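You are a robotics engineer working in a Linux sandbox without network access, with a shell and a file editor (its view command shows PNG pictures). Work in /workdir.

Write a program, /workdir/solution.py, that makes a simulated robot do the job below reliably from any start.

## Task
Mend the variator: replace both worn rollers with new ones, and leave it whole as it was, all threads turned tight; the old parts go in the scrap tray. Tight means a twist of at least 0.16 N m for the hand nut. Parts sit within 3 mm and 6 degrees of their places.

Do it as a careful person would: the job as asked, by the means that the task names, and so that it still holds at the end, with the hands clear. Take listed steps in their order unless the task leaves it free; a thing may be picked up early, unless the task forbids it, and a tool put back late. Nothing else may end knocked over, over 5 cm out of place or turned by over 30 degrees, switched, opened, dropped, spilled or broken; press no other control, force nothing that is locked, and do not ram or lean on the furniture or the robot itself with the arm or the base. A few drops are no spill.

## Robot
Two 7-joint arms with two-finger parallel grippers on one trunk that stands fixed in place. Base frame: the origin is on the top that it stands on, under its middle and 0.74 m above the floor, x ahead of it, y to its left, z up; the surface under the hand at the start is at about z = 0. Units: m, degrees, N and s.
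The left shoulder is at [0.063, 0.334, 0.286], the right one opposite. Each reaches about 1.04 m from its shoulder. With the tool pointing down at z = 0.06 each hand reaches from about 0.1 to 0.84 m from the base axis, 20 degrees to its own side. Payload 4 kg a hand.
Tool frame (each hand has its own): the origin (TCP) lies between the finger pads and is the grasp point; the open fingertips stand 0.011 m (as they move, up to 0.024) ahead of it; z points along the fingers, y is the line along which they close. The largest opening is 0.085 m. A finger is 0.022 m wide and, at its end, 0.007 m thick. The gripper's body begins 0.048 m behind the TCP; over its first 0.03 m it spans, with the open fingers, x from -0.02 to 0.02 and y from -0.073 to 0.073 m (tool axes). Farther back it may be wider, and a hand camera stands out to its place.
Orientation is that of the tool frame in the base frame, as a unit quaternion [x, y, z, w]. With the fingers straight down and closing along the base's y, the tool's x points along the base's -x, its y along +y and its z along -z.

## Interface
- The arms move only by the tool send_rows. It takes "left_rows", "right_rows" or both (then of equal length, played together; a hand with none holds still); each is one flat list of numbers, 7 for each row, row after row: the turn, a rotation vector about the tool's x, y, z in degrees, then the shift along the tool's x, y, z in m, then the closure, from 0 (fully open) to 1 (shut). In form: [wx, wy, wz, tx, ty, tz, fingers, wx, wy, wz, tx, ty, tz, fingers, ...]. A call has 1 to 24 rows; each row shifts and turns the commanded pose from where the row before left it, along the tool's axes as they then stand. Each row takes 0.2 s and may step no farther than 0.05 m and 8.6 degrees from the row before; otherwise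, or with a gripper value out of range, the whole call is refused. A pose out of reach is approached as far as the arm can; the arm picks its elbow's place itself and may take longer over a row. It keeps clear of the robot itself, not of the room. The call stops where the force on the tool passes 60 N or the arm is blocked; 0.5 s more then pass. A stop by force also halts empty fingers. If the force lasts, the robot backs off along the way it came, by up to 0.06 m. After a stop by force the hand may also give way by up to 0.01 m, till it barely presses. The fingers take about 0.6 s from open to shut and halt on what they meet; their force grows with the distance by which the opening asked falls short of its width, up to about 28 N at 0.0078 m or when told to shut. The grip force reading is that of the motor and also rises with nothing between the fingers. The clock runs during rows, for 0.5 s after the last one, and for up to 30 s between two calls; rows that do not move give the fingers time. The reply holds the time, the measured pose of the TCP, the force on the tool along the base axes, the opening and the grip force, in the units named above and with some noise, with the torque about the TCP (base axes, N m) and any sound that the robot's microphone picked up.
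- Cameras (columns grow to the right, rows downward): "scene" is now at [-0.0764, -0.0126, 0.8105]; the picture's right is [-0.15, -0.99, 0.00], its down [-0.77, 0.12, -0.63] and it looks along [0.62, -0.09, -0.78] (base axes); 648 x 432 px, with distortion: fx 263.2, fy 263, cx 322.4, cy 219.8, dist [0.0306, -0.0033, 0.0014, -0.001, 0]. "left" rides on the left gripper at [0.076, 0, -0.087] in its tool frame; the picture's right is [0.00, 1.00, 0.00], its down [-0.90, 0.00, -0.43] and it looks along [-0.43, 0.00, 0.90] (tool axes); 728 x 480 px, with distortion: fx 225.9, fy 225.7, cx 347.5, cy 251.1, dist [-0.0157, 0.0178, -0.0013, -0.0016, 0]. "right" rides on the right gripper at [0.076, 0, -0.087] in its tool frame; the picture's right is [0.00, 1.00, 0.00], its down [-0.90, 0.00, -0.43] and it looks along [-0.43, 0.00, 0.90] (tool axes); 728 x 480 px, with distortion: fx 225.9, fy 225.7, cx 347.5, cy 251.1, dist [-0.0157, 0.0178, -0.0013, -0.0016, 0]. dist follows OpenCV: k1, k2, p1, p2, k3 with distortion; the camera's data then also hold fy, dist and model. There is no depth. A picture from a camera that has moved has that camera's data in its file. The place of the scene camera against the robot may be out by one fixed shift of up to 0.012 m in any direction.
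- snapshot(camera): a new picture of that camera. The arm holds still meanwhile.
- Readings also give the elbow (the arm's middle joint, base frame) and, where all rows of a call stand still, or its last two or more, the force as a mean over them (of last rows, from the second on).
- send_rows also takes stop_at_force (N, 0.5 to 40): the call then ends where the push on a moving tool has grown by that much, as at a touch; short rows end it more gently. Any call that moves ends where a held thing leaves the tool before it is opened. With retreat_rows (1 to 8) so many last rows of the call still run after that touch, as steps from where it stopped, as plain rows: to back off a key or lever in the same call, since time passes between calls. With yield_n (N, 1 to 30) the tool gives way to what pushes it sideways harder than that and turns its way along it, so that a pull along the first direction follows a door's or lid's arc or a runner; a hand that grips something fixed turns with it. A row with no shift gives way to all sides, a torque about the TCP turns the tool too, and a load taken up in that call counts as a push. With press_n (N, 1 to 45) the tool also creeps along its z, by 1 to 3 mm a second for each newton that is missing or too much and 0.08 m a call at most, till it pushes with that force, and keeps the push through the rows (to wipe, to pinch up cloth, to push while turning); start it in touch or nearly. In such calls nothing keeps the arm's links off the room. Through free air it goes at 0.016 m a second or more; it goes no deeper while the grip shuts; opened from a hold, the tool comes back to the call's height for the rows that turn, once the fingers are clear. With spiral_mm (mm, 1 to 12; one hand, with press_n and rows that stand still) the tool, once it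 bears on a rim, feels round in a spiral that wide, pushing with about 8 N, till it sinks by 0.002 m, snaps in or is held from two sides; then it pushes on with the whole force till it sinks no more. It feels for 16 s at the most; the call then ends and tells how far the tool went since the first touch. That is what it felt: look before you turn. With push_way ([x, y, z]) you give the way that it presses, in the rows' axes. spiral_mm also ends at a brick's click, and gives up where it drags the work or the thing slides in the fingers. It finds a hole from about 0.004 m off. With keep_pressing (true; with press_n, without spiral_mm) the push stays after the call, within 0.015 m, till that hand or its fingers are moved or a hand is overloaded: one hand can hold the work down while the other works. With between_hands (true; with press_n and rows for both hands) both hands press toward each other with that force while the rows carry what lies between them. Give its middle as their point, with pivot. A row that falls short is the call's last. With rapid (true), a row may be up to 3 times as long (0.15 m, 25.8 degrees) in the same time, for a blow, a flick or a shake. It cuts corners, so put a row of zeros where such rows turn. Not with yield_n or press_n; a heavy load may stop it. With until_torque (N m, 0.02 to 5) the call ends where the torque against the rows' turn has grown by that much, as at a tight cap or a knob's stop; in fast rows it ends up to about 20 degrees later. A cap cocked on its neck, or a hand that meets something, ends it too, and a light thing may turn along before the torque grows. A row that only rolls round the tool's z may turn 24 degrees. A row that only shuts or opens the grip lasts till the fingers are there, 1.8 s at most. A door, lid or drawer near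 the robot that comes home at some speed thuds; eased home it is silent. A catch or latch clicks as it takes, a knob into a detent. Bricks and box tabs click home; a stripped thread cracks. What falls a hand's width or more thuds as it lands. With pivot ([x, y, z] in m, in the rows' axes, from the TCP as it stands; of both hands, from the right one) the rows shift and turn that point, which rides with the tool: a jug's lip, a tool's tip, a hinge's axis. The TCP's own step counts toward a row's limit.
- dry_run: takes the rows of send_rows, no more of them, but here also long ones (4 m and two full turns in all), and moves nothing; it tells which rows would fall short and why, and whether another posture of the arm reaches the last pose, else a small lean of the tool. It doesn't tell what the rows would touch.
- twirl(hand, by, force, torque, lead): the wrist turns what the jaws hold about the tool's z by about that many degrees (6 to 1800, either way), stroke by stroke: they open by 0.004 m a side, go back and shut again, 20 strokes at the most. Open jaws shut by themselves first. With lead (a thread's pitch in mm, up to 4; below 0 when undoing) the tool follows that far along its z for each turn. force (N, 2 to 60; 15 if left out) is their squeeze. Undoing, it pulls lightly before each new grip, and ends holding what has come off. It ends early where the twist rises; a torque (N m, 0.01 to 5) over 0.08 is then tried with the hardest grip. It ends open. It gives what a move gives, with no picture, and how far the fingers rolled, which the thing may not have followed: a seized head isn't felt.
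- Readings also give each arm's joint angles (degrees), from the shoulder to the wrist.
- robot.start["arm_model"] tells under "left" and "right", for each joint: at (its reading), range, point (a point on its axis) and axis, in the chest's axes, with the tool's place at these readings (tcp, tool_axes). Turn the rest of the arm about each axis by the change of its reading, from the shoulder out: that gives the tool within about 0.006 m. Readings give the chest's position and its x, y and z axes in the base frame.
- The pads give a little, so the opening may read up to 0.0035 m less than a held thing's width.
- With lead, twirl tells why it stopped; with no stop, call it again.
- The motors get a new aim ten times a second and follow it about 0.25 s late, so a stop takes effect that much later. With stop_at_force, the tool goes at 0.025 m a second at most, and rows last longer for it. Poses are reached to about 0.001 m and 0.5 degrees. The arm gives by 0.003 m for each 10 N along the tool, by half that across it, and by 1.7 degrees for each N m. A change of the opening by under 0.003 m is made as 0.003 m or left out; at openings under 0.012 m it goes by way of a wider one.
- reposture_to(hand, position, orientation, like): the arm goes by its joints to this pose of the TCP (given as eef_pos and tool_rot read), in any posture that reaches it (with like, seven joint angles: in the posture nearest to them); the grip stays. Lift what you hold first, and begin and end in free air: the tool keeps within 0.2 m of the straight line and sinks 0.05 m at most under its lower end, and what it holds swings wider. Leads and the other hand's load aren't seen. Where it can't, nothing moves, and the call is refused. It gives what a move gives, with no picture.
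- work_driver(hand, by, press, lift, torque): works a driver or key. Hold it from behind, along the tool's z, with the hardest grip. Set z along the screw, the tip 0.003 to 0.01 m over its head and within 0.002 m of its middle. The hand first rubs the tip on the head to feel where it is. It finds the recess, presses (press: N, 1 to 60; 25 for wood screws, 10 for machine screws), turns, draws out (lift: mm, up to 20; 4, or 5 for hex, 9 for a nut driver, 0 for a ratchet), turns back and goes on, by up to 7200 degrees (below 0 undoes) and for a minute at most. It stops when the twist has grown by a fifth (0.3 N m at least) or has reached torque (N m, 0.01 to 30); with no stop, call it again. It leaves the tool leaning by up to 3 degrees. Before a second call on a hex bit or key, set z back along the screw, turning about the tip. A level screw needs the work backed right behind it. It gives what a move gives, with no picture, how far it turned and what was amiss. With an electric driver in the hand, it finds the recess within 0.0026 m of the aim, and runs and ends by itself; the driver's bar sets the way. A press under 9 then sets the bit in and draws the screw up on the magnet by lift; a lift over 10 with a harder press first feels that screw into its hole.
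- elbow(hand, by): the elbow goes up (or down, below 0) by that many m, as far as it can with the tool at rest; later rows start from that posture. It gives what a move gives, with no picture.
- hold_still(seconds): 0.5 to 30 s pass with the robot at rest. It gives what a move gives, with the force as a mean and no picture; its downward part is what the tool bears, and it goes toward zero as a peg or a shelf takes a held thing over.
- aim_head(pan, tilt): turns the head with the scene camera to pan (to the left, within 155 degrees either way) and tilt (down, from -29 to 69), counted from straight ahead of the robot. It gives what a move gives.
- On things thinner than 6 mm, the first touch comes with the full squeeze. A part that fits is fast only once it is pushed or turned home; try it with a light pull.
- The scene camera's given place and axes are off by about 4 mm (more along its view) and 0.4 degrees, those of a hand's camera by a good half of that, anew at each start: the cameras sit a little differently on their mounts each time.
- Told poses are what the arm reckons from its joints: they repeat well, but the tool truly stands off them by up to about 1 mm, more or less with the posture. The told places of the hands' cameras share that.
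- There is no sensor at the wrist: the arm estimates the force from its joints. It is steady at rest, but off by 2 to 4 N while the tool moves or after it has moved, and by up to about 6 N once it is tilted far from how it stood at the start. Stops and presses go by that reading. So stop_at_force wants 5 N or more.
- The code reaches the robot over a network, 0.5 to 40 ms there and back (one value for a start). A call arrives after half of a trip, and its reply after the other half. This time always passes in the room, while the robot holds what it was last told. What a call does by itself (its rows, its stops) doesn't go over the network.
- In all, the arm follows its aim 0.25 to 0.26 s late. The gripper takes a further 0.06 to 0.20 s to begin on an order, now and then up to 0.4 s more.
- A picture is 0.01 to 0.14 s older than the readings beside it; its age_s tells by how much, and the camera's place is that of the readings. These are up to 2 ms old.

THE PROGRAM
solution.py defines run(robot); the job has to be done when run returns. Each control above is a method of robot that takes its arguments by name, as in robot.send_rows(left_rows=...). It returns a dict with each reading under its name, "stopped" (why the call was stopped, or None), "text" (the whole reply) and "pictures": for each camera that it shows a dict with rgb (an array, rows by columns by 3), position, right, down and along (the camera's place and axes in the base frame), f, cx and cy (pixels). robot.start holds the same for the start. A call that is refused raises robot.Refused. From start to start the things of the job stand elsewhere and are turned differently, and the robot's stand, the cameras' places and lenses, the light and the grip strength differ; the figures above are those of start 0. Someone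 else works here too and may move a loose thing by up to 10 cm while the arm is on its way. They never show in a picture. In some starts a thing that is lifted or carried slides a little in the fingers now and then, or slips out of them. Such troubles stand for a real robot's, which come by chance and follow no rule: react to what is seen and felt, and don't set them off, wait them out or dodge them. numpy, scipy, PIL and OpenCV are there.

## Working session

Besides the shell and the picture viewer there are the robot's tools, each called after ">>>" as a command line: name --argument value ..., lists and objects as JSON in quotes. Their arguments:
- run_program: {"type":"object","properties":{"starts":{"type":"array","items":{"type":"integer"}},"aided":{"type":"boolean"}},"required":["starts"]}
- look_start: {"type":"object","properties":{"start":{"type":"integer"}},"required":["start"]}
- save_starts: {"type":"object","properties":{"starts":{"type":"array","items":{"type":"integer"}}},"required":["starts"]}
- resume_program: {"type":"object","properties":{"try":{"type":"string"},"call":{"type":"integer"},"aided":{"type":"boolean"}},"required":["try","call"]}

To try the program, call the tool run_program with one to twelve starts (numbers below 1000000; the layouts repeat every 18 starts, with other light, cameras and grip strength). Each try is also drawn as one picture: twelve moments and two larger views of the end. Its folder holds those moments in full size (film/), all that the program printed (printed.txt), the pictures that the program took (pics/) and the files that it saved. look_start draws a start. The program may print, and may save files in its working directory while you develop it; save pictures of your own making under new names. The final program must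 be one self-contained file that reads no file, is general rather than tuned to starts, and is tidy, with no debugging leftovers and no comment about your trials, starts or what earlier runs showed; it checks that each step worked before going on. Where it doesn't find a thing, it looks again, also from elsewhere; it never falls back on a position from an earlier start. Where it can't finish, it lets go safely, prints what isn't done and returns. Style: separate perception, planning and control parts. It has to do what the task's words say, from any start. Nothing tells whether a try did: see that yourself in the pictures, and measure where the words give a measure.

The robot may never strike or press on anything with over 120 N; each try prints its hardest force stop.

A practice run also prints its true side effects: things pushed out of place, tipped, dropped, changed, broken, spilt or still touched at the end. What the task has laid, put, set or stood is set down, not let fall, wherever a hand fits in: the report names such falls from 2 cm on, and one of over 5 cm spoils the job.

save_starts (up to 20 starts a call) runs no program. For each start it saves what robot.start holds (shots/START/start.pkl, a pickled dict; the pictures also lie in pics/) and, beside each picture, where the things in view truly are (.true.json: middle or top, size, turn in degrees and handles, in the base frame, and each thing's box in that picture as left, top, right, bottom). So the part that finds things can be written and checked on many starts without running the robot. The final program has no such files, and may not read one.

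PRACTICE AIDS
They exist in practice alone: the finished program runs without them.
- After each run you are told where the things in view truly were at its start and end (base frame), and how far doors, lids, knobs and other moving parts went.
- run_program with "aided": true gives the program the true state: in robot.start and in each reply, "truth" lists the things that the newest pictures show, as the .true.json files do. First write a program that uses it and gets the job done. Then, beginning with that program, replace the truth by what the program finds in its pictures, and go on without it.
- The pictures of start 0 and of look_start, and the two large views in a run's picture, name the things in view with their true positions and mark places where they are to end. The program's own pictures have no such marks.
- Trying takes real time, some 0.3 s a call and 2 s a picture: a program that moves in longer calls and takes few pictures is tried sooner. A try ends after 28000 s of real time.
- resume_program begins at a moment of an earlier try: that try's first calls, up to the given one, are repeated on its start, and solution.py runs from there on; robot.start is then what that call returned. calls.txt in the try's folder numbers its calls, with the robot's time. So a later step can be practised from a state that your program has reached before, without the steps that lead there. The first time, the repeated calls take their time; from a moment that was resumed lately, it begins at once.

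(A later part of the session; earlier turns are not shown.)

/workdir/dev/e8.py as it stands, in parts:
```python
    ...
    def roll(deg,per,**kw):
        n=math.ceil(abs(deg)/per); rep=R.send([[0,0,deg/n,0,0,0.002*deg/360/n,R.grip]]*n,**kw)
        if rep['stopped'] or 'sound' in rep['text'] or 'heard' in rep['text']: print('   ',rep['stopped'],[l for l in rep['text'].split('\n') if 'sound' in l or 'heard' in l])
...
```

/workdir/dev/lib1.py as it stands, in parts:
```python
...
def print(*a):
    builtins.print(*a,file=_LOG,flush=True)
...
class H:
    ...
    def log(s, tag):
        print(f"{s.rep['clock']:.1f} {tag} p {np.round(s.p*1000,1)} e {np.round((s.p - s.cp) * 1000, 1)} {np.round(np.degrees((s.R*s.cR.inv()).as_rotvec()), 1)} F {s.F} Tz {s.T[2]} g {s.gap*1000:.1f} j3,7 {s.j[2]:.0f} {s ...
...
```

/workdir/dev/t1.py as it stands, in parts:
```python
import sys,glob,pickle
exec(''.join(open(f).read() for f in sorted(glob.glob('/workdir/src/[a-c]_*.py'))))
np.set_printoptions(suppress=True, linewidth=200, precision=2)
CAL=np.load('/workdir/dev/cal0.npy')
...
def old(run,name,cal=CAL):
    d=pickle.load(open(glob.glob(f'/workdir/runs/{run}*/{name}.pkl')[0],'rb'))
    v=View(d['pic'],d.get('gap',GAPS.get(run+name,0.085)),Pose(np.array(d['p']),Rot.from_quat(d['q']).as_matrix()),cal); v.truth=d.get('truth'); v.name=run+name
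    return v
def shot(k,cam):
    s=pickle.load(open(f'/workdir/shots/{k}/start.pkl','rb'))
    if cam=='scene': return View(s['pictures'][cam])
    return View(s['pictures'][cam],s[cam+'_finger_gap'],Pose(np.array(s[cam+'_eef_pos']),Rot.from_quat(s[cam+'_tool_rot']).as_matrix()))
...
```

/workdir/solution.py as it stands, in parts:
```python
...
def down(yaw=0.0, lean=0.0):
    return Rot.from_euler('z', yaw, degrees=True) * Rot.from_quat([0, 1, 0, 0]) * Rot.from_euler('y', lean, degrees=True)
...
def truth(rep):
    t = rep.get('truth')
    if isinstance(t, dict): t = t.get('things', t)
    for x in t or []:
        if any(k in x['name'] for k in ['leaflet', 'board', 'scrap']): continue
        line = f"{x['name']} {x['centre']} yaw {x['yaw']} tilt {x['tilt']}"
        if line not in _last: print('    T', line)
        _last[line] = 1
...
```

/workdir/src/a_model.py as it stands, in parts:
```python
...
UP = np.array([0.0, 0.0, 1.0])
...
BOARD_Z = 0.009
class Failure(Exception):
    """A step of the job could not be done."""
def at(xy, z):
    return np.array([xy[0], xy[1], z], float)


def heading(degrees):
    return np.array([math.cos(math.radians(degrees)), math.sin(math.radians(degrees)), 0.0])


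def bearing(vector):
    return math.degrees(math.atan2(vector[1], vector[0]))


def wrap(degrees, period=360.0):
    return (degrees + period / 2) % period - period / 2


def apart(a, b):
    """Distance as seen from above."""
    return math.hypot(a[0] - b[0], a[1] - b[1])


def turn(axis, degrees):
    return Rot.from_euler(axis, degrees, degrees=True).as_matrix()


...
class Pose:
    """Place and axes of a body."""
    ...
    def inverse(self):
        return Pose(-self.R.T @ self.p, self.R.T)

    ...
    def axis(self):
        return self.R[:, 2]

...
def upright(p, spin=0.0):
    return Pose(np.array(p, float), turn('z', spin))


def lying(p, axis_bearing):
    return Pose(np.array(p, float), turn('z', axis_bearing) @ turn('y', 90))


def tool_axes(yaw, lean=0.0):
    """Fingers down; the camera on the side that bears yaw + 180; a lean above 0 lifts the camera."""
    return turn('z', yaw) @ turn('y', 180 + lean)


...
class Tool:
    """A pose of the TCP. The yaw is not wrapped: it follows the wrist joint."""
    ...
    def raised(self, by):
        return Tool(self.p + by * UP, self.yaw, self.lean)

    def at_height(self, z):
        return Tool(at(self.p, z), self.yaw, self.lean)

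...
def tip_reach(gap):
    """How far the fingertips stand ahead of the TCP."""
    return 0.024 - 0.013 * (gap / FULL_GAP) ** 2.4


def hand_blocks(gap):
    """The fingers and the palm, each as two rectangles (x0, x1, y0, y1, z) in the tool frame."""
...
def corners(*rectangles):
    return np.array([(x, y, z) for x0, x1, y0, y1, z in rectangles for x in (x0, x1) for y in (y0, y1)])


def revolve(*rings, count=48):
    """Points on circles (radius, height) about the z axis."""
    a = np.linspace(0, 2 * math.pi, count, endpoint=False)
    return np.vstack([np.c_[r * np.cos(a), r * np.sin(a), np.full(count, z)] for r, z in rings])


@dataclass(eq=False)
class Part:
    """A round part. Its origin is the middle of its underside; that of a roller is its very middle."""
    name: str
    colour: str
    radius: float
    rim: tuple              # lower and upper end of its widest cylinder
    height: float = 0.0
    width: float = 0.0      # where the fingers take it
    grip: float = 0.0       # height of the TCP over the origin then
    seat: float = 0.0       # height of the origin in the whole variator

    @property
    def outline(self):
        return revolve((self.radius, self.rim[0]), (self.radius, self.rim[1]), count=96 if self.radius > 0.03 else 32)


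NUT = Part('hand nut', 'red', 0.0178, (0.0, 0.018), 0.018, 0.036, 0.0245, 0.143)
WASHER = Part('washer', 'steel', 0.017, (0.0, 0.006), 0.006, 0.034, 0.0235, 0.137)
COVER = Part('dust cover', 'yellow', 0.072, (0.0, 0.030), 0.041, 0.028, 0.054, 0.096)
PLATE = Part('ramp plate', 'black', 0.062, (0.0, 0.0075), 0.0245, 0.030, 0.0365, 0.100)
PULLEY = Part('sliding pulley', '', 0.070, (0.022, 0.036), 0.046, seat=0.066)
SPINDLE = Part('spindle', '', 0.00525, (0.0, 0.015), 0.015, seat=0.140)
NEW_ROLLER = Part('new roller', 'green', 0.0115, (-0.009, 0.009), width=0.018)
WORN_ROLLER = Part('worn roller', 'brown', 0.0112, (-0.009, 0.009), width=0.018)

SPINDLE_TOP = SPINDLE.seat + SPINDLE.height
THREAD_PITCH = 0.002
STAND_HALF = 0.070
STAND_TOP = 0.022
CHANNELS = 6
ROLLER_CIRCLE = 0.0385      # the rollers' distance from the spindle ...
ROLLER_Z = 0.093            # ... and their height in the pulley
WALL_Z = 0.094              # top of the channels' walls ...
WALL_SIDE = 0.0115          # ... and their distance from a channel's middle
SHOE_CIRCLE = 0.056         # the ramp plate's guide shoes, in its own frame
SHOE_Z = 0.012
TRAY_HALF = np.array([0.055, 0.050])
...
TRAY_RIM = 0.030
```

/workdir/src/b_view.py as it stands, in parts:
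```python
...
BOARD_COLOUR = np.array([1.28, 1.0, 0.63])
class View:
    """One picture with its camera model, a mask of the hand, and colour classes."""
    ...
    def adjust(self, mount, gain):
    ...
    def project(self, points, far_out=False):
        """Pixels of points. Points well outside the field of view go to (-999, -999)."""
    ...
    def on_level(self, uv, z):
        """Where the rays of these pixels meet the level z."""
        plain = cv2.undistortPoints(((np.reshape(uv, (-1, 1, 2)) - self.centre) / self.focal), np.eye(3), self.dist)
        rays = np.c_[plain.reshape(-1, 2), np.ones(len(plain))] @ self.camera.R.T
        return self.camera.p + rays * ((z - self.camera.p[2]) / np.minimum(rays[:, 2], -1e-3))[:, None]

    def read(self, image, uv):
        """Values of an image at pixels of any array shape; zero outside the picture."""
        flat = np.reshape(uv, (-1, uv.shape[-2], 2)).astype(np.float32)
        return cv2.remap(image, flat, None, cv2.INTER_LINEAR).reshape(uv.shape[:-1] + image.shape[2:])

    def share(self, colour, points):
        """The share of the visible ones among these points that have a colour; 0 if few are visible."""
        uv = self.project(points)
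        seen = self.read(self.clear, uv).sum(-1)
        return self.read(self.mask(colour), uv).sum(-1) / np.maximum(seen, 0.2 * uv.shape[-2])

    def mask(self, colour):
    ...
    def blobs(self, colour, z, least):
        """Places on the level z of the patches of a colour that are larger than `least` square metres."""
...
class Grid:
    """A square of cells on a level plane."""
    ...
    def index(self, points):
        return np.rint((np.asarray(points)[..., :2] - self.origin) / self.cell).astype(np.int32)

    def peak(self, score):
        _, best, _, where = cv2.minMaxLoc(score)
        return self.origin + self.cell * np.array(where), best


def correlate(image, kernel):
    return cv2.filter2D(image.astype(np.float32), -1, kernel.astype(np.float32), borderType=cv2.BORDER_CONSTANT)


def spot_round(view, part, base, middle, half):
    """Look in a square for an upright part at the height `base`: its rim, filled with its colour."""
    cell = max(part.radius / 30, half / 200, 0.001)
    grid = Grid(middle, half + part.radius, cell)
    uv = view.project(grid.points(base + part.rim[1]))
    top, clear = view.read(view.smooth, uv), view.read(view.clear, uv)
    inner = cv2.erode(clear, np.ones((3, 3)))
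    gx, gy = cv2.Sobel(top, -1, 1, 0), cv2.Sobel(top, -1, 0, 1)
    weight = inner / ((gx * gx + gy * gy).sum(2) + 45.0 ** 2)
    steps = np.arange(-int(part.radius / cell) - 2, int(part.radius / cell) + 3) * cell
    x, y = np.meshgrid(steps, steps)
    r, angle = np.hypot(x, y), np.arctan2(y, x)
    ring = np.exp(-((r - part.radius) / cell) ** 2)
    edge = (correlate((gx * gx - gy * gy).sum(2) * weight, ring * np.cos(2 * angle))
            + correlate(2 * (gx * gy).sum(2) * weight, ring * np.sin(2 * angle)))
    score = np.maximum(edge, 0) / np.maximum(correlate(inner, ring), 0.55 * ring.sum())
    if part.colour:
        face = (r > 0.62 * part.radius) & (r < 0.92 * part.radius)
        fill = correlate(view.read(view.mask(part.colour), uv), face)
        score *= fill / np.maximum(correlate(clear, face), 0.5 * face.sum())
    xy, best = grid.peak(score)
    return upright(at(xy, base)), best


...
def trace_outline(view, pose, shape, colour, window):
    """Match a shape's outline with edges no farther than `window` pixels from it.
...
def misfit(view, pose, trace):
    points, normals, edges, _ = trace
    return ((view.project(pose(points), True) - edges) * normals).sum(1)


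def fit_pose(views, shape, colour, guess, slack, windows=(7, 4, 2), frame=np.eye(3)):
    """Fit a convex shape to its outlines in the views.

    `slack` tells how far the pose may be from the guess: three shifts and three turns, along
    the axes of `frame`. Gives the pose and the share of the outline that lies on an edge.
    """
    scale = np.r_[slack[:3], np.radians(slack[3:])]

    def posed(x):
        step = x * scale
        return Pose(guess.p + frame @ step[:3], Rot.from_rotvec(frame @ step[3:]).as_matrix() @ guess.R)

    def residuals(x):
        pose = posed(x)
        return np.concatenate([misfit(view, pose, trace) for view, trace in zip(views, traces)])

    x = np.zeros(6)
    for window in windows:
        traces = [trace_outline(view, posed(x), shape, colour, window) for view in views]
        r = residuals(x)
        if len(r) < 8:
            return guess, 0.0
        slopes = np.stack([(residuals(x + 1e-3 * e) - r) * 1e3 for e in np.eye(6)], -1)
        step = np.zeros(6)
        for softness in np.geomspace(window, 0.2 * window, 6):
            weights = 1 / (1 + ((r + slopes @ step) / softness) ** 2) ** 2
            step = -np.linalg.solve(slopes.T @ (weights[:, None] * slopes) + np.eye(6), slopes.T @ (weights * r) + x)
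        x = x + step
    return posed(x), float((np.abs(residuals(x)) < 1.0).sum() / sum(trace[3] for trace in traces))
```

View /workdir/v.png

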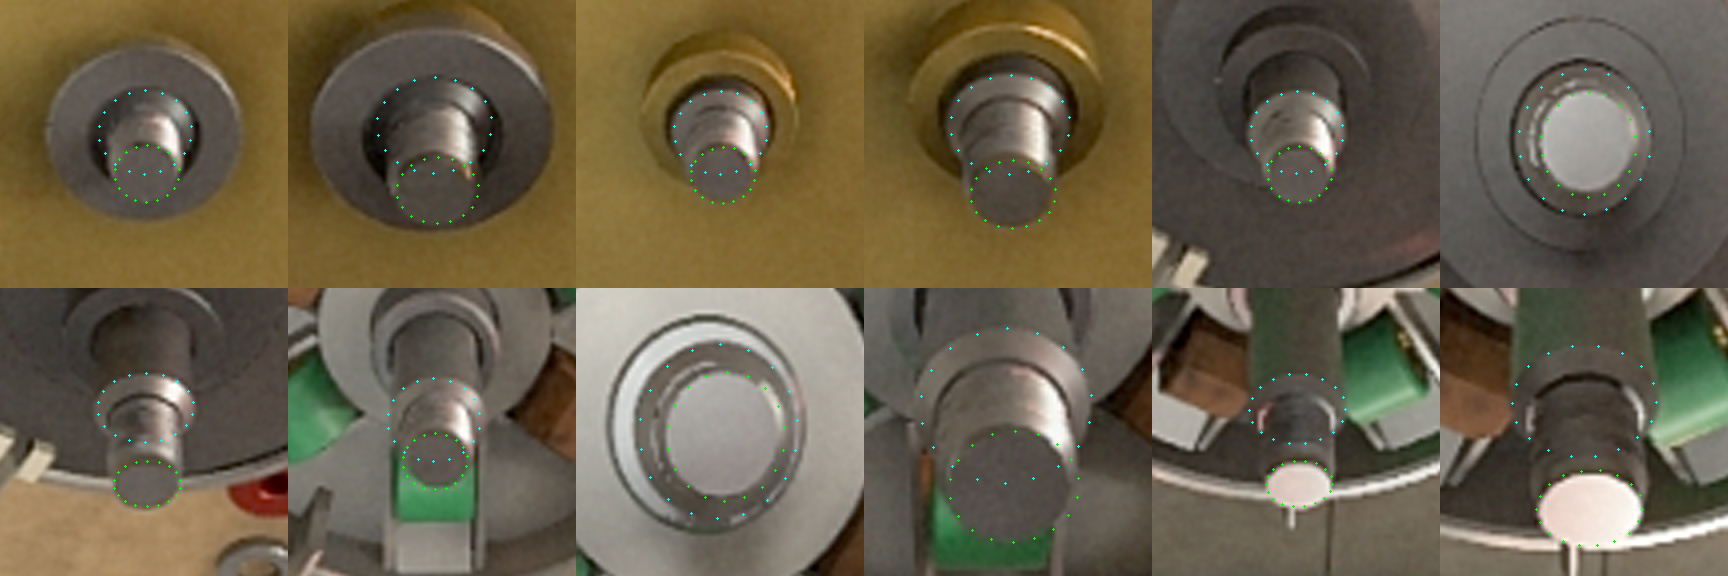

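```bash
cd /workdir && python - <<'E'
s=open('src/a_model.py').read()
i=s.index("@dataclass(eq=False)"); j=s.index("THREAD_PITCH")
s=s[:i]+'''@dataclass(eq=False)
class Part:
    """A round part. Its origin is the middle of its underside; that of a roller is its very middle."""
    name: str
    colour: str
    rings: list             # (radius, height) of the circles that make its outline; the last is the upper rim
    marks: list             # further circles that show as edges
    height: float           # of its top over the origin
    width: float = 0.0      # where the fingers take it
    grip: float = 0.0       # height of the TCP over the origin then
    seat: float = 0.0       # height of the origin in the whole variator

    def __post_init__(self):
        self.radius, self.rim = self.rings[-1]
        self.outline = revolve(*self.rings, count=96 if self.radius > 0.03 else 32)
        self.shapes = [(self.outline, self.colour)] + [(revolve(mark), '') for mark in self.marks]


NUT = Part('hand nut', 'red', [(0.0179, 0.002), (0.0178, 0.0175)], [(0.0176, 0.0179), (0.0063, 0.0175)],
           0.018, width=0.036, grip=0.0245, seat=0.143)
WASHER = Part('washer', 'steel', [(0.0168, 0.0057)], [(0.0098, 0.0058)], 0.006, width=0.034, grip=0.0235, seat=0.137)
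COVER = Part('dust cover', 'yellow', [(0.072, 0.0), (0.072, 0.030)], [], 0.041, width=0.028, grip=0.054, seat=0.096)
PLATE = Part('ramp plate', 'black', [(0.0621, 0.0019)], [], 0.0245, width=0.030, grip=0.0365, seat=0.100)
PULLEY = Part('sliding pulley', '', [(0.0697, 0.0363)], [(0.067, 0.0365), (0.0257, 0.0295)], 0.046, seat=0.066)
SPINDLE = Part('spindle', '', [(0.005, 0.0155)], [(0.0083, 0.0003)], 0.015, seat=0.140)
NEW_ROLLER = Part('new roller', 'green', [(0.0114, -0.009), (0.0114, 0.009)], [], 0.0115, width=0.018)
WORN_ROLLER = Part('worn roller', 'brown', [(0.011, -0.009), (0.011, 0.009)], [], 0.0115, width=0.018)
ROLLERS = (NEW_ROLLER, WORN_ROLLER)

SPINDLE_TOP = SPINDLE.seat + SPINDLE.height
'''+s[j:]
open('src/a_model.py','w').write(s)
s=open('src/b_view.py').read()
s=s.replace("base + part.rim[1]","base + part.rim")
s=s.replace("def fit_pose(views, shape, colour, guess,","def fit_pose(views, part, guess,")
s=s.replace('"""Fit a convex shape to its outlines in the views.','"""Fit a part to its edges in the views.')
s=s.replace("for view, trace in zip(views, traces)])","for view, trace in traces])")
s=s.replace("traces = [trace_outline(view, posed(x), shape, colour, window) for view in views]","shapes = part.shapes if window <= 4 else part.shapes[:1]\n        traces = [(view, trace_outline(view, posed(x), *shape, window)) for view in views for shape in shapes]")
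s=s.replace("sum(trace[3] for trace in traces))","sum(trace[3] for _, trace in traces))")
open('src/b_view.py','w').write(s)
E
cat > src/c_find.py <<'E'


def find_round(view, part, base, middle, half):
    """The pose of an upright part at the height `base` within a square, or None."""
    guess, score = spot_round(view, part, base, middle, half)
    if score < 0.25:
        return None
    windows = (7, 4, 2) if part.colour else (3, 2, 2)
    pose, quality = fit_pose([view], part, guess, [0.003, 0.003, 0.0003, 0.2, 0.2, 0.01], windows)
    return pose if quality > 0.5 else None


def find_spindle(view, near):
    """The spindle's place, from its tip and shoulder, given that of a part that sits round it."""
    guess = upright(at(near, SPINDLE.seat))
    pose, quality = fit_pose([view], SPINDLE, guess, [0.001, 0.001, 0.0001, 0.01, 0.01, 0.01], (3, 2, 2))
    return (pose if quality > 0.4 else guess).p[:2]


def find_variator(views, middle, half):
    """The place of the whole variator, by its cover with the nut on top, or None."""
    best, place = 0.2, None
    for view in views:
        cover, score = spot_round(view, COVER, COVER.seat, middle, half)
        nut = view.share('red', upright(at(cover.p, NUT.seat))(revolve((0.004, 0.012), (0.013, 0.018))))
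        if score > best and nut > 0.2:
            best, place = score, cover.p[:2]
    return place


def calibrate_camera(views, near):
    """Find how the hand camera sits on its mount, from views of the variator from several sides.

    Gives the correction of the mount and the variator's place, or None if the views disagree.
    """
    traces = []
    for view in views:
        guess, _ = spot_round(view, COVER, COVER.seat, near, 0.04)
        pose, quality = fit_pose([view], COVER, guess, [0.004, 0.004, 0.005, 1, 1, 0.01], (9, 5, 3, 2))
        if quality > 0.5:
            traces.append((view, COVER, trace_outline(view, pose, COVER.outline, COVER.colour, 2)))
    if len(traces) < 3:
        return None
    views = [view for view, _, _ in traces]
    scale = np.r_[[0.003] * 3, np.radians([0.25] * 3), 0.05, 0.05]

    def seated(part, x):
        return upright(at(near + x[6:] * scale[6:], part.seat))

    def residuals(x):
        for view in views:
            view.place(x[:6] * scale[:6])
        return np.concatenate([misfit(view, seated(part, x), trace) for view, part, trace in traces] + [x])

    x = np.zeros(8)
    for window in (3, 2, 2):
        x = least_squares(residuals, x, loss='soft_l1', f_scale=0.4, max_nfev=12).x
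        residuals(x)
        traces = [(view, part, trace_outline(view, seated(part, x), part.outline, part.colour, window))
                  for view in views for part in (COVER, NUT)]
    for view, part, trace in traces:
        if part is COVER and (np.abs(misfit(view, seated(part, x), trace)) < 1.0).sum() < 0.5 * trace[3]:
            return None
    return x[:6] * scale[:6], seated(COVER, x).p[:2]


def colour_gain(view, centre):
    """Gains that give the board round the variator its usual colour."""
    uv = view.project(upright(at(centre, BOARD_Z))(revolve((0.12, 0), (0.14, 0), (0.16, 0), count=90)))
    colours = view.read(view.smooth, uv)[view.read(view.clear, uv) > 0.5] + 2
    colours = colours / colours[:, 1:2]
    woody = colours[(colours[:, 0] > 1.1) & (colours[:, 0] < 1.5) & (colours[:, 2] > 0.5) & (colours[:, 2] < 0.74)]
    return BOARD_COLOUR / np.median(woody, axis=0) if len(woody) > 20 else np.ones(3)


@dataclass
class Board:
    """The work board: a rectangle, the cells with small rails on it, and the side where the leaflet stands."""
    pose: Pose
    half: np.ndarray
    rails: np.ndarray
    leaflet: np.ndarray

    def beyond(self, points):
        """How far points lie outside the rectangle; below 0 inside."""
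        return (np.abs(self.pose.inverse()(points)[..., :2]) - self.half).max(-1)

    def level(self, point):
        return BOARD_Z if self.beyond(at(point, 0)) < 0 else 0.0


def find_board(views, centre):
    """The board that the variator stands on, or None. The first view has to be one from above."""
    grid = Grid(centre, 0.5, 0.002)
    cells = grid.points(BOARD_Z)
    variator = upright(at(centre, 0))(revolve((0.08, 0.03), (0.08, 0.13), (0.02, 0.165)))
    wood = np.zeros(cells.shape[:2], np.float32)
    for view in views[::-1]:
        uv = view.project(cells)
        free = cv2.fillConvexPoly(view.clear.copy(), cv2.convexHull(view.project(variator, True).astype(np.int32)), 0)
        wood = np.maximum(wood, view.read(view.mask('board') * free, uv))
    wood = cv2.morphologyEx((wood > 0.5).astype(np.uint8), cv2.MORPH_CLOSE, np.ones((3, 3), np.uint8))
    wood = cv2.morphologyEx(wood, cv2.MORPH_OPEN, np.ones((7, 7), np.uint8))
    outlines, _ = cv2.findContours(wood, cv2.RETR_EXTERNAL, cv2.CHAIN_APPROX_SIMPLE)
    if not outlines:
        return None
    middle, size, angle = cv2.minAreaRect(max(outlines, key=cv2.contourArea))
    board = Board(upright(at(grid.origin + grid.cell * np.array(middle), 0), angle),
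                  grid.cell * np.array(size) / 2, np.zeros((0, 3)), np.zeros(3))
    if board.half.min() < 0.1 or board.beyond(at(centre, 0)) > 0:
        return None
    grey = np.log(view.read(view.smooth, uv).sum(2) + 10)
    lines = cv2.morphologyEx(grey, cv2.MORPH_BLACKHAT, np.ones((5, 5), np.uint8))
    plain = cv2.erode(view.read(view.mask('board') * free, uv), np.ones((3, 3)))
    outside = board.beyond(cells)
    board.rails = cells[(lines > 0.13) & (cv2.dilate(plain, np.ones((5, 5))) > 0.5) & (outside < -0.01)]
    paper = (view.read(view.mask('steel'), uv) > 0.5) & (grey > np.median(grey[wood > 0]) - 0.15)
    paper = board.pose.inverse()(cells[paper & (outside > 0) & (outside < 0.065)])[:, :2]
    sides = [(k, sign) for k in (0, 1) for sign in (1, -1)]
    counts = [(sign * paper[:, k] > board.half[k]).sum() for k, sign in sides]
    if max(counts) > 100:
        k, sign = sides[int(np.argmax(counts))]
        board.leaflet[k] = sign
    return board


def find_tray(view, board, middle, half):
    """The pose of the scrap tray's underside within a square, or None."""
    grid = Grid(middle, half + 0.08, 0.003)
    uv = view.project(grid.points(BOARD_Z + TRAY_RIM))
    yellow, clear = view.read(view.mask('tray'), uv), view.read(view.clear, uv)
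    spots = Grid((0, 0), 0.09, grid.cell).points(0)
    found = []
    for spin in range(-90, 90, 6):
        beyond = (np.abs((spots @ turn('z', spin))[..., :2]) - TRAY_HALF).max(-1)
        kernel = ((beyond < 0) * 1.0 - ((beyond > 0) & (beyond < 0.012)) * 0.7) / (beyond < 0).sum()
        xy, score = grid.peak(correlate(2 * yellow - clear, kernel))
        found.append((score, spin, xy))
    score, spin, xy = max(found, key=lambda f: f[0])
    if score < 0.7:
        return None
    guess = upright(at(xy, board.level(xy)), spin)
    return fit_pose([view], TRAY, guess, [0.004, 0.004, 0.001, 0.3, 0.3, 6])[0]


def fit_roller(views, part, place, level):
    """The pose of a roller that lies or stands on `level` near a place, and how well it fits."""
    camera = views[-1].camera.p
    guesses = [lying(at(place, level + part.radius), bearing(camera - place) + a) for a in range(0, 180, 30)]
    guesses.append(upright(at(place, level + part.width / 2)))
    best, merit = None, 0.0
    for guess in guesses:
        pose, quality = fit_pose(views, part, guess, [0.004, 0.004, 0.0005, 1.5, 1.5, 15], (6, 4, 3, 2))
        if part is NEW_ROLLER:
            quality *= np.mean([brass_agrees(view, pose) for view in views])
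        if quality > merit:
            best, merit = pose, quality
    return best, merit


def brass_agrees(view, pose):
    """How well the picture shows a new roller's brass core where the pose puts it, and nowhere else."""
    toward = view.camera.p - pose.p
    toward /= np.linalg.norm(toward)
    facing = toward @ pose.axis
    side = revolve((0.0114, -0.005), (0.0114, 0.0), (0.0114, 0.005), count=24)
    side = side[(side * [1, 1, 0]) @ pose.R.T @ toward > 0.0114 * 0.6 * math.sqrt(1 - facing ** 2)]
    green = view.share('green', pose(side)) if abs(facing) < 0.9 else 1.0
    core = revolve((0.002, math.copysign(0.009, facing)), (0.005, math.copysign(0.009, facing)), count=12)
    brass = 1 - view.share('green', pose(core)) if abs(facing) > 0.35 else 1.0
    return 0.3 + 0.7 * green * brass


def find_rollers(view, part, board):
    """Poses of the rollers of a kind that lie or stand on the board or beside it."""
    found = []
    for place in view.blobs(part.colour, BOARD_Z + 0.012, 8e-5):
        outside = board.beyond(place)
        by_leaflet = board.pose.inverse()(place) @ board.leaflet - board.half @ np.abs(board.leaflet[:2])
        if outside < 0.12 and not (board.leaflet.any() and by_leaflet > 0.02):
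            place = view.on_level(view.project(place), board.level(place) + 0.012)[0]
            pose, merit = fit_roller([view], part, place, board.level(place))
            if merit > 0.5:
                found.append(pose)
    return found


def pulley_spin(view, centre):
    """The bearing of one of the open pulley's channels, by the tops of their walls."""
    spins = np.arange(-30, 30, 0.25)
    along, across = np.meshgrid(np.linspace(0.034, 0.062, 12), [-0.002, 0, 0.002])
    walls = np.array([np.stack([along, across + side * WALL_SIDE, np.full_like(along, WALL_Z)], -1) @ turn('z', 60 * k).T
                      for k in range(CHANNELS) for side in (1, -1)])
    uv = view.project(np.array([upright(at(centre, 0), spin)(walls) for spin in spins]))
    grey = (view.read(view.smooth, uv).sum(-1) * view.read(view.clear, uv).min(-2, keepdims=True)).mean(-1)
    ridge = np.sqrt(np.abs(grey[..., 1] - grey[..., 0])) + np.sqrt(np.abs(grey[..., 1] - grey[..., 2]))
    score = ridge.mean(1)
    return float(spins[np.argmax(sum(np.roll(score, k) for k in range(-3, 4)))])


def channel_pose(centre, angle):
    """The pose of a roller in the channel of this bearing."""
    return lying(at(centre, ROLLER_Z) + ROLLER_CIRCLE * heading(angle), angle + 90)


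def channel_content(view, centre, angle):
    """The kind of roller in a channel, or None."""
    patch = [(x, y, 0.007) for x in np.linspace(-0.005, 0.005, 5) for y in np.linspace(-0.005, 0.005, 5)]
    points = upright(channel_pose(centre, angle).p, angle)(patch)
    shares = [view.share(part.colour, points) for part in ROLLERS]
    return ROLLERS[int(np.argmax(shares))] if max(shares) > 0.4 else None


def plate_spin(view, pose):
    """The bearing of one of the ramp plate's three pairs of white shoes, or None."""
    spins = np.arange(-60, 60, 0.25)
    along, across = np.meshgrid(SHOE_CIRCLE + np.linspace(-0.003, 0.003, 4), [-0.0095, -0.005, 0.005, 0.0095])
    pair = np.stack([along, across, np.full_like(along, SHOE_Z)], -1)
    level = Pose(pose.p, pose.R @ turn('z', -pose.spin))
    uv = view.project(level(np.array([[pair @ turn('z', spin + 120 * k).T for k in range(3)] for spin in spins])))
    grey = np.log(view.read(view.smooth, uv)[..., 1].mean(-1) + 10)
    seen = view.read(view.clear, uv).min((-1, -2))
    score = ((np.minimum(grey[..., 1], grey[..., 2]) - (grey[..., 0] + grey[..., 3]) / 2) * seen).clip(0).sum(1)
    best = int(np.argmax(score))
    if score[best] < 0.35:
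        return None
    near = np.arange(best - 10, best + 11)
    weights = (score[near % len(spins)] - 0.5 * score[best]).clip(0)
    return float(spins[0] + 0.25 * (near @ weights) / weights.sum())


def fit_held(view, part, guess):
    """The pose of a part between the fingers, where it may have slid or tipped, or None."""
    tipping = 0.01 if part in ROLLERS else 5.0 if part.radius > 0.03 else 2.0
    slack = [0.003, 0.001, 0.003, 0.4, tipping, 0.01]
    best, merit = None, 0.45
    for slide in ([0, 0, 0], [0, 0, 0.004], [0.004, 0, 0], [-0.004, 0, 0], [0, 0, 0.008]):
        start = Pose(guess.p + view.tool.R @ slide, guess.R)
        pose, quality = fit_pose([view], part, start, slack, (8, 4, 3, 2), view.tool.R)
        if quality > merit:
            best, merit = pose, quality + 0.05
        if merit > 0.85:
            break
    return best
E
python - <<'E'
s=open('/workdir/src/a_model.py').read()
s+='''TRAY = Part('scrap tray', 'tray', [(0.075, TRAY_RIM)], [], TRAY_RIM)
TRAY.shapes = [(corners(*[(-TRAY_HALF[0], TRAY_HALF[0], -TRAY_HALF[1], TRAY_HALF[1], z) for z in (0, TRAY_RIM)]), 'tray')]
'''
open('/workdir/src/a_model.py','w').write(s)
E
cat > /tmp/t.py <<'E'
exec(open('/workdir/dev/t1.py').read())
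import time,json
C=np.array([0.5192,-0.229])
def T(f,*a,**k):
    t=time.time(); r=f(*a,**k); return r,'%.0fms'%((time.time()-t)*1e3)
print('variator')
for k in range(18):
    vs=[shot(k,c) for c in ('scene','right','left')]
    r=[find_variator([v],(0.5,-0.1),0.5) for v in vs]
    c,t=T(find_variator,vs,(0.5,-0.1),0.5)
    g=colour_gain(vs[1],c); vs[1].adjust(np.zeros(6),g)
    b,t2=T(find_board,[vs[1]],c)
    tr,t3=T(find_tray,vs[1],b,b.pose.p,0.4)
    print(k,[None if x is None else (x*1000).round().astype(int).tolist() for x in r],t,g,b.pose.p[:2].round(3)*1e3,round(b.pose.spin,1),b.half*1e3,b.pose.R@b.leaflet,len(b.rails),t2,tr and ((tr.p*1e3).round(),round(tr.spin)),t3)
vs=[old(r,n,np.zeros(6)) for r,n in [('002','a'),('002','b'),('002','c'),('003','a'),('003','b')]]
r,t=T(calibrate_camera,vs,np.array([0.523,-0.226])); print(r[0][:3]*1e3,np.degrees(r[0][3:]),r[1]*1e3,t,CAL[:3]*1e3,np.degrees(CAL[3:]))
for n in ['r0','r1','r2','r3','r4']:
    v=old('007',n); p=find_round(v,PULLEY,PULLEY.seat,C,0.1); s,t=T(pulley_spin,v,p.p)
    print(n,p.p*1e3,find_spindle(v,p.p)*1e3,s,t,[getattr(channel_content(v,p.p,s+60*k),'name','-')[0] for k in range(6)])
for r,n,b,m in [('006','r0',0.1,C),('006','r1',0.1,C),('006','r2',0.1,C),('006','r3',0.1,C),('007','p2',0.009,(0.5,-0.07)),('007','r0',0.009,(0.5,-0.07)),('008','o60',0.009,(0.5,-0.07))]:
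    v=old(r,n); p=find_round(v,PLATE,b,m,0.1); print(v.name,p and (p.p*1e3,T(plate_spin,v,p)))
for r,n,part in [('005','g',NUT),('005','g2',NUT),('006','w0',WASHER),('006','w1',WASHER),('006','c3',COVER),('007','p0',PLATE),('007','p1',PLATE),('008','ng',NEW_ROLLER),('008','np',NEW_ROLLER),('008','g60',WORN_ROLLER)]:
    v=old(r,n); g=upright(v.tool.p-part.grip*UP) if part not in ROLLERS else lying(v.tool.p-(0.027 if part is NEW_ROLLER else 0.019)*UP,bearing(v.tool.R[:,1]))
    p,t=T(fit_held,v,part,g)
    print(v.name,p and (((v.tool.inverse()*p).p-[0,0,part.grip])*1e3,np.degrees((v.tool.inverse()*p).axis[:2]),p.p*1e3),t,part is PLATE and plate_spin(v,p))
E
python /tmp/t.py
```

```text
variator
0 [[520, -230], [515, -225], [518, -228]] 209ms [0.99 1.   0.98] [ 384. -118.] 89.6 [202.17 226.05] [0.01 1.   0.  ] 776 53ms None 233ms
1 [[520, -228], [518, -230], [520, -230]] 203ms [1. 1. 1.] [ 525. -148.] 90.0 [176. 351.] [0. 1. 0.] 672 43ms None 232ms
2 [[515, -215], [512, -235], [520, -235]] 200ms [1.06 1.   0.96] [ 521. -156.] 89.5 [174.19 360.03] [0.01 1.   0.  ] 930 45ms (array([782., -89.,   9.]), 2) 246ms
3 [[520, -233], [518, -235], [520, -228]] 203ms [1.03 1.   0.97] [ 518. -153.] 89.6 [175.15 352.97] [0.01 1.   0.  ] 911 43ms None 238ms
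4 [[525, -238], [518, -233], [518, -228]] 208ms [0.99 1.   0.99] [ 529. -154.] 89.2 [176.57 365.42] [0.01 1.   0.  ] 867 41ms (array([783., -84.,   9.]), 7) 256ms
5 [[465, -235], [470, -230], None] 218ms [0.98 1.   1.02] [ 515. -151.] 90.0 [176. 310.] [0. 1. 0.] 713 45ms None 243ms
6 [[528, -225], [518, -233], [520, -230]] 208ms [1.   1.   0.98] [ 525. -152.] 89.5 [175.37 358.02] [0.01 1.   0.  ] 867 44ms (array([784., -83.,   9.]), 5) 243ms
7 [[512, -243], [520, -233], [520, -235]] 212ms [1.   1.   0.95] [ 508. -150.] 0.0 [288. 179.] [0. 1. 0.] 260 45ms (array([766., -82.,   9.]), -95) 243ms
8 [[512, -230], [520, -233], [518, -233]] 208ms [1.04 1.   1.  ] [ 534. -116.] 89.6 [211.16 347.24] [0.01 1.   0.  ] 1273 43ms None 237ms
9 [[515, -230], [518, -228], [518, -230]] 198ms [0.99 1.   1.02] [ 401. -148.] 0.4 [239.21 175.81] [-0.01  1.    0.  ] 687 46ms (array([790., -76.,   1.]), 6) 240ms
10 [[530, -240], [522, -230], [512, -228]] 209ms [1.05 1.   0.97] [ 526. -152.] 90.0 [177. 362.] [0. 1. 0.] 850 49ms None 239ms
11 [[515, -228], [515, -233], [520, -228]] 212ms [1.   1.   0.94] [ 517. -142.] 89.3 [184.36 356.12] [0.01 1.   0.  ] 1010 48ms None 244ms
12 [[512, -218], [518, -230], [520, -225]] 205ms [1.01 1.   0.97] [ 524. -151.] 0.2 [355.77 173.5 ] [-0.  1.  0.] 902 46ms (array([785., -79.,   9.]), 4) 247ms
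13 [[472, -235], [472, -235], None] 201ms [0.99 1.   1.03] [ 477. -156.] 90.0 [177. 355.] [0. 1. 0.] 1011 42ms None 237ms
14 [[512, -223], [515, -235], [520, -230]] 202ms [1.04 1.   0.95] [ 519. -153.] 0.0 [345. 173.] [0. 1. 0.] 688 43ms None 241ms
15 [[515, -225], [520, -233], [522, -235]] 210ms [0.98 1.   0.96] [ 529. -141.] 89.8 [187.09 354.02] [0. 1. 0.] 1415 44ms None 242ms
16 [[520, -228], [518, -228], [518, -228]] 204ms [0.98 1.   0.99] [ 522. -148.] 90.0 [180. 360.] [0. 1. 0.] 944 49ms None 252ms
17 [[518, -228], [518, -230], [520, -230]] 209ms [1.07 1.   0.98] [ 527. -149.] 89.7 [177.61 351.8 ] [0.01 1.   0.  ] 679 42ms None 249ms
[-3.83  2.84  4.93] [-0.12  0.19  0.15] [ 519.03 -228.81] 214ms [-3.99  2.93  5.  ] [-0.08  0.22  0.11]
r0 [ 519.28 -229.93   66.  ] [ 519.63 -229.64] 0.0 15ms ['n', 'w', 'n', 'n', 'w', 'n']
r1 [ 519.08 -228.89   65.8 ] [ 519.4  -228.54] 0.25 13ms ['n', 'w', 'n', 'n', 'w', 'n']
r2 [ 519.02 -228.86   66.03] [ 519.34 -228.46] 0.0 13ms ['n', 'w', 'n', '-', 'w', 'n']
r3 [ 519.08 -228.92   66.17] [ 519.07 -228.91] 0.0 13ms ['n', 'w', 'n', 'n', 'w', 'n']
r4 [ 519.22 -228.89   66.16] [ 519.27 -228.76] 0.0 13ms ['n', 'w', 'n', 'n', 'w', 'n']
006r0 None
006r1 None
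006r2 (array([ 519.23, -229.1 ,  100.15]), (30.087822906603023, '18ms'))
006r3 None
007p2 (array([499.68, -73.7 ,   9.09]), (30.034259566337198, '16ms'))
007r0 (array([499.34, -75.34,   8.97]), (27.05285469038749, '16ms'))
008o60 (array([499.21, -74.04,   9.02]), (29.959860089144215, '17ms'))
005g (array([-2.04,  0.86,  1.43]), array([0.26, 0.46]), array([ 520.25, -228.64,  187.1 ])) 46ms False
005g2 (array([-2.23, -1.12,  1.2 ]), array([ 0.28, -0.32]), array([ 357.13, -278.68,  184.2 ])) 12ms False
006w0 (array([ 0.96, -1.52, -2.33]), array([ 0.17, -0.12]), array([ 520.9 , -228.53,  138.63])) 35ms False
006w1 (array([-1.27, -1.23, -0.31]), array([-0.3 , -0.22]), array([ 519.18, -228.78,  172.31])) 32ms False
006c3 (array([-0.34, -1.04, -0.56]), array([-0.15,  0.03]), array([ 519.87, -229.48,  116.55])) 9ms False
007p0 (array([-0.56, -1.3 , -1.59]), array([-0.23, -0.06]), array([ 519.23, -228.83,  101.1 ])) 29ms 33.0899750933651
007p1 (array([-0.62, -1.27, -1.13]), array([ 0.1 , -0.05]), array([ 519.55, -228.33,  170.03])) 29ms 30.25907404793756
008ng (array([ 2.23, -0.77, 27.42]), array([ 0. , 57.3]), array([ 690.33, -251.49,   20.78])) 8ms False
008np (array([ 1.07, -1.  , 29.25]), array([ 0. , 57.3]), array([ 538.47, -195.14,  116.26])) 11ms False
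008g60 None 22ms False
```

```bash
cd /workdir && cat > src/d_plan.py <<'E'


# ======================================================================================
# Planning
# ======================================================================================

HOVER = 0.045               # a grip is looked at from this much above
ROLLER_OPENING = 0.032
ROLLER_DEPTH = 0.002        # how far the fingertips go past a roller's middle
TIP_OVER = 75.0             # turn of the hand that lays a standing roller down


class Bench:
    """What is known of where things are."""

    def __init__(self, board, centre):
        self.board, self.centre = board, centre
        self.stack = [PULLEY, PLATE, COVER, WASHER, NUT]    # what sits on the spindle, bottom first
        self.loose = []                                     # (part, pose) of what lies about
        self.tray = None
        self.grid = Grid(board.pose.p, board.half.max() + 0.2, 0.002)
        cells = self.grid.points(0)
        self.bare = np.where(board.beyond(cells) < 0, BOARD_Z, 0.0).astype(np.float32)
        if board.leaflet.any():
            out = board.pose.inverse()(cells) @ board.leaflet - board.half @ np.abs(board.leaflet[:2])
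            self.bare[out > -0.022] = 0.022
            self.bare = np.maximum(self.bare, np.clip(3 * out, 0, 0.28).astype(np.float32))

    def where(self, part):
        return next((pose for other, pose in self.loose if other is part), None)

    def forget(self, part, near=None):
        self.loose = [(other, pose) for other, pose in self.loose
                      if other is not part or (part in ROLLERS and near is not None and apart(pose.p, near) > 0.017)]

    def note(self, part, pose):
        self.forget(part, pose.p)
        self.loose.append((part, pose))

    def in_tray(self, point):
        return self.tray is not None and (np.abs(self.tray.inverse()(point)[:2]) < TRAY_HALF).all()

    def relief(self, without=None, margin=0.003):
        """A height map of everything but the loose thing with this pose, widened by a margin."""
        relief = Relief(self.grid, self.bare.copy(), margin)
        stand = upright(at(self.centre, 0), self.board.pose.spin)
        relief.add_box(stand, [STAND_HALF] * 2, STAND_TOP)
        relief.add_disc(self.centre, COVER.radius, COVER.seat + COVER.rim + 0.002 if COVER in self.stack else 0.113)
        top = self.stack[-1]
        relief.add_disc(self.centre, top.width / 2, top.seat + top.height)
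        relief.add_disc(self.centre, 0.009, SPINDLE_TOP)
        if self.tray is not None:
            relief.add_box(self.tray, TRAY_HALF, self.tray.p[2] + TRAY_FLOOR)
            relief.add_box(self.tray, TRAY_HALF, self.tray.p[2] + TRAY_RIM, wall=0.003)
        for part, pose in self.loose:
            if pose is not without:
                relief.add_part(part, pose)
        return relief


class Relief:
    """A height map."""

    def __init__(self, grid, heights, margin):
        self.grid, self.heights, self.margin = grid, heights, margin

    def add(self, z, draw):
        layer = np.zeros_like(self.heights)
        draw(layer, float(z))
        np.maximum(self.heights, layer, out=self.heights)

    def add_disc(self, middle, radius, z):
        cells = round((radius + self.margin) / self.grid.cell)
        self.add(z, lambda layer, v: cv2.circle(layer, self.grid.index(middle).tolist(), cells, v, -1))

    def add_box(self, pose, half, z, wall=None):
        def outline(grow):
            x, y = np.array(half) + grow
            return self.grid.index(pose([(x, y, 0), (-x, y, 0), (-x, -y, 0), (x, -y, 0)]))

        outlines = [outline(self.margin)] + ([outline(-wall - self.margin)] if wall else [])
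        self.add(z, lambda layer, v: cv2.fillPoly(layer, outlines, v))

    def add_part(self, part, pose):
        top = pose(part.outline)[:, 2].max()
        if part in ROLLERS:
            self.add_disc(pose.p, 0.0135, top)
        else:
            self.add_disc(pose.p, part.radius, top + (0.012 if part is PLATE else 0.002))
            self.add_disc(pose.p, part.width / 2, pose.p[2] + part.height)

    def under(self, points):
        index = self.grid.index(points).clip(0, self.grid.count - 1)
        return self.heights[index[..., 1], index[..., 0]]

    def clearance(self, points):
        return float((points[:, 2] - self.under(points)).min())


def hand_points(gap):
    """Points all over the hand and the wrist, in the tool frame."""
    points = []
    for block, spacing in [(b, 0.006) for b in hand_blocks(gap)] + [(b, 0.013) for b in ARM_BLOCKS]:
        near, far = np.array(block)
        for share in np.linspace(0, 1, 2 + int(abs(near[4] - far[4]) / spacing)):
            x0, x1, y0, y1, z = near + share * (far - near)
            x, y = np.meshgrid(np.linspace(x0, x1, 2 + int(abs(x1 - x0) / spacing)),
                               np.linspace(y0, y1, 2 + int(abs(y1 - y0) / spacing)))
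            keep = np.ones(x.shape, bool)
            keep[1:-1, 1:-1] = share == 0
            points.append(np.c_[x[keep], y[keep], np.full(keep.sum(), z)])
    return np.vstack(points)


def body_points(part):
    """Points on the underside and rim of a part, in its own frame."""
    if part in ROLLERS:
        return part.outline
    return np.vstack([part.outline] + [revolve((r, 0), count=60) for r in np.arange(part.radius, 0, -0.008)])


class Reach:
    """Which tool poses the arm takes with its elbow up and its joints well within their range."""

    def __init__(self, model, chest):
        joints = np.array(model['point']) + chest
        self.shoulder = at(joints[0], joints[1][2])
        self.upper = np.linalg.norm(joints[3] - joints[1])
        self.fore = np.linalg.norm(joints[5] - joints[3])
        self.hand = np.linalg.norm(np.array(model['tcp']) + chest - joints[5])

    def middle_yaw(self, point):
        """The yaw at which the last joint is in the middle of its range."""
        return bearing(point - self.shoulder) - 180

    def tool(self, p, yaw, lean=0.0):
        middle = self.middle_yaw(p)
        return Tool(p, middle + wrap(yaw - middle), lean)

    def allows(self, tool, roll_limit=150):
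        axes = tool.pose.R
        wrist = tool.p - self.hand * axes[:, 2] - self.shoulder
        span = np.linalg.norm(wrist)
        if not 0.265 < span < self.upper + self.fore - 0.018:
            return False
        slope = math.asin(wrist[2] / span) - math.acos((self.fore ** 2 + span ** 2 - self.upper ** 2) / (2 * self.fore * span))
        forearm = math.cos(slope) * heading(bearing(wrist)) + math.sin(slope) * UP
        if not 20 < math.degrees(math.acos(np.clip(forearm @ axes[:, 2], -1, 1))) < 108:
            return False
        hinge = np.cross(forearm, axes[:, 2])
        hinge /= np.linalg.norm(hinge)
        roll = math.degrees(math.acos(np.clip(-hinge @ axes[:, 1], -1, 1)))
        return hinge @ heading(bearing(wrist) + 90) > 0.35 and roll < roll_limit

    def gate(self, tool):
        """An upright pose close by that is easy to reach."""
        wrist = tool.p - self.hand * tool.pose.axis - self.shoulder
        span = np.clip(math.hypot(*wrist[:2]), 0.33, 0.60)
        return Tool(at(self.shoulder + span * heading(bearing(tool.p - self.shoulder)), tool.p[2]), tool.yaw)


def plan_route(reach, relief, body, start, goal):
    """Way points from start to goal: up, across clear of everything, and down."""
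    for stops in ([start, goal], [start, reach.gate(start), reach.gate(goal), goal]):
        samples = [a.toward(b, share) for a, b in zip(stops, stops[1:])
                   for share in np.linspace(0, 1, 3 + int(apart(a.p, b.p) / 0.012 + abs(a.yaw - b.yaw) / 12))]
        cruise = max(tool.p[2] + 0.012 - relief.clearance(tool.pose(body)) for tool in samples)
        if all(reach.allows(tool.at_height(max(tool.p[2], cruise)), 175) for tool in samples[1:-1]):
            break
    return [tool.at_height(max(tool.p[2], cruise)) for tool in stops] + [goal]


@dataclass
class Grip:
    tool: Tool
    opening: float
    width: float
    by_faces: bool = False


def usable(reach, relief, body, tool, least):
    return (reach.allows(tool) and reach.allows(tool.raised(HOVER))
            and relief.clearance(tool.pose(body)) >= least)


def plan_round_grip(bench, reach, part, pose, yaw):
    """A grip from above on a round part that lies flat, with about this yaw if it can be; or None."""
    opening = part.width + 0.014
    relief, body = bench.relief(without=pose), hand_points(opening)
    lowest = pose.p[2] + tip_reach(part.width) + 0.001
    for change in sorted(range(-180, 180, 15), key=abs):
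        tool = reach.tool(at(pose.p, max(pose.p[2] + part.grip, lowest)), yaw + change)
        if usable(reach, relief, body, tool, -0.002):
            return Grip(tool, opening, part.width)
    return None


def plan_roller_grip(bench, reach, part, pose, yaw, face_only=False):
    """The best grip on a loose roller, or None.

    One that lies is taken by its faces if there is room, else by its sides. One that stands is
    taken by its sides with the hand leaning, so that it can be laid down, or else upright.
    """
    relief = bench.relief(without=pose)
    leans = (0, 14, -14, 28, -28)
    if pose.tilt > 45:
        ways = [(True, bearing(pose.axis) + side, lean, abs(lean)) for side in (90, -90) for lean in leans]
        if not face_only:
            ways += [(False, bearing(pose.axis) + side, lean, 100 + abs(lean)) for side in (0, 180) for lean in leans]
    else:
        ways = [(False, yaw + change, lean, cost) for change in range(-180, 180, 20) for lean, cost in ((-25, 0), (0, 100))]
    bodies = {True: hand_points(ROLLER_OPENING), False: hand_points(ROLLER_OPENING + 0.005)}
    grips = []
    for by_faces, way, lean, cost in ways:
        width = part.width if by_faces else 2 * part.radius
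        depth = ROLLER_DEPTH if by_faces else 0.005 if pose.tilt > 45 else 0.003
        tool = reach.tool(pose.p - (tip_reach(width) - depth) * tool_axes(way, lean)[:, 2], way, lean)
        grips.append((cost + abs(tool.yaw - yaw) / 20, Grip(tool, ROLLER_OPENING + 0.005 * (not by_faces), width, by_faces)))
    for _, grip in sorted(grips, key=lambda g: g[0]):
        if usable(reach, relief, bodies[grip.by_faces], grip.tool, 0.0005):
            return grip
    return None


def free_places(bench, relief, radius, cost):
    """Places on the board, cheapest first, with nothing but bare board within a radius."""
    taken = np.abs(relief.heights - BOARD_Z) > 1e-4
    rails = bench.grid.index(bench.board.rails)
    taken[rails[:, 1], rails[:, 0]] = True
    room = cv2.distanceTransform((~taken).astype(np.uint8), cv2.DIST_L2, 5) * bench.grid.cell
    places = bench.grid.points(BOARD_Z)[::5, ::5][room[::5, ::5] > radius]
    return places[np.argsort(cost(places))] if len(places) else places


def plan_parking(bench, reach, part, yaw):
    """Where to set a part down, so that larger ones still to come find room too; or None."""
    def cost(places):
        from_variator = np.linalg.norm(places[:, :2] - bench.centre, axis=1)
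        return from_variator + 0.35 * np.linalg.norm(places[:, :2] - reach.shoulder[:2], axis=1)

    for room in (0.03, 0.015, 0.004):
        relief = bench.relief()
        for other, pose in bench.loose:
            if other in ROLLERS:
                relief.add_disc(pose.p, 0.015 + room, pose.p[2] + other.radius)
        for other in (COVER, PLATE, NUT, WASHER):
            if other is not part and other not in bench.stack:
                continue
            body = hand_points(other.width + 0.014)
            places = free_places(bench, relief, other.radius + (0.004 if other.radius > 0.03 else room), cost)
            tools = (reach.tool(at(place, BOARD_Z + other.grip), yaw + change)
                     for change in (0, -45, 45, -90, 90) for place in places[:150])
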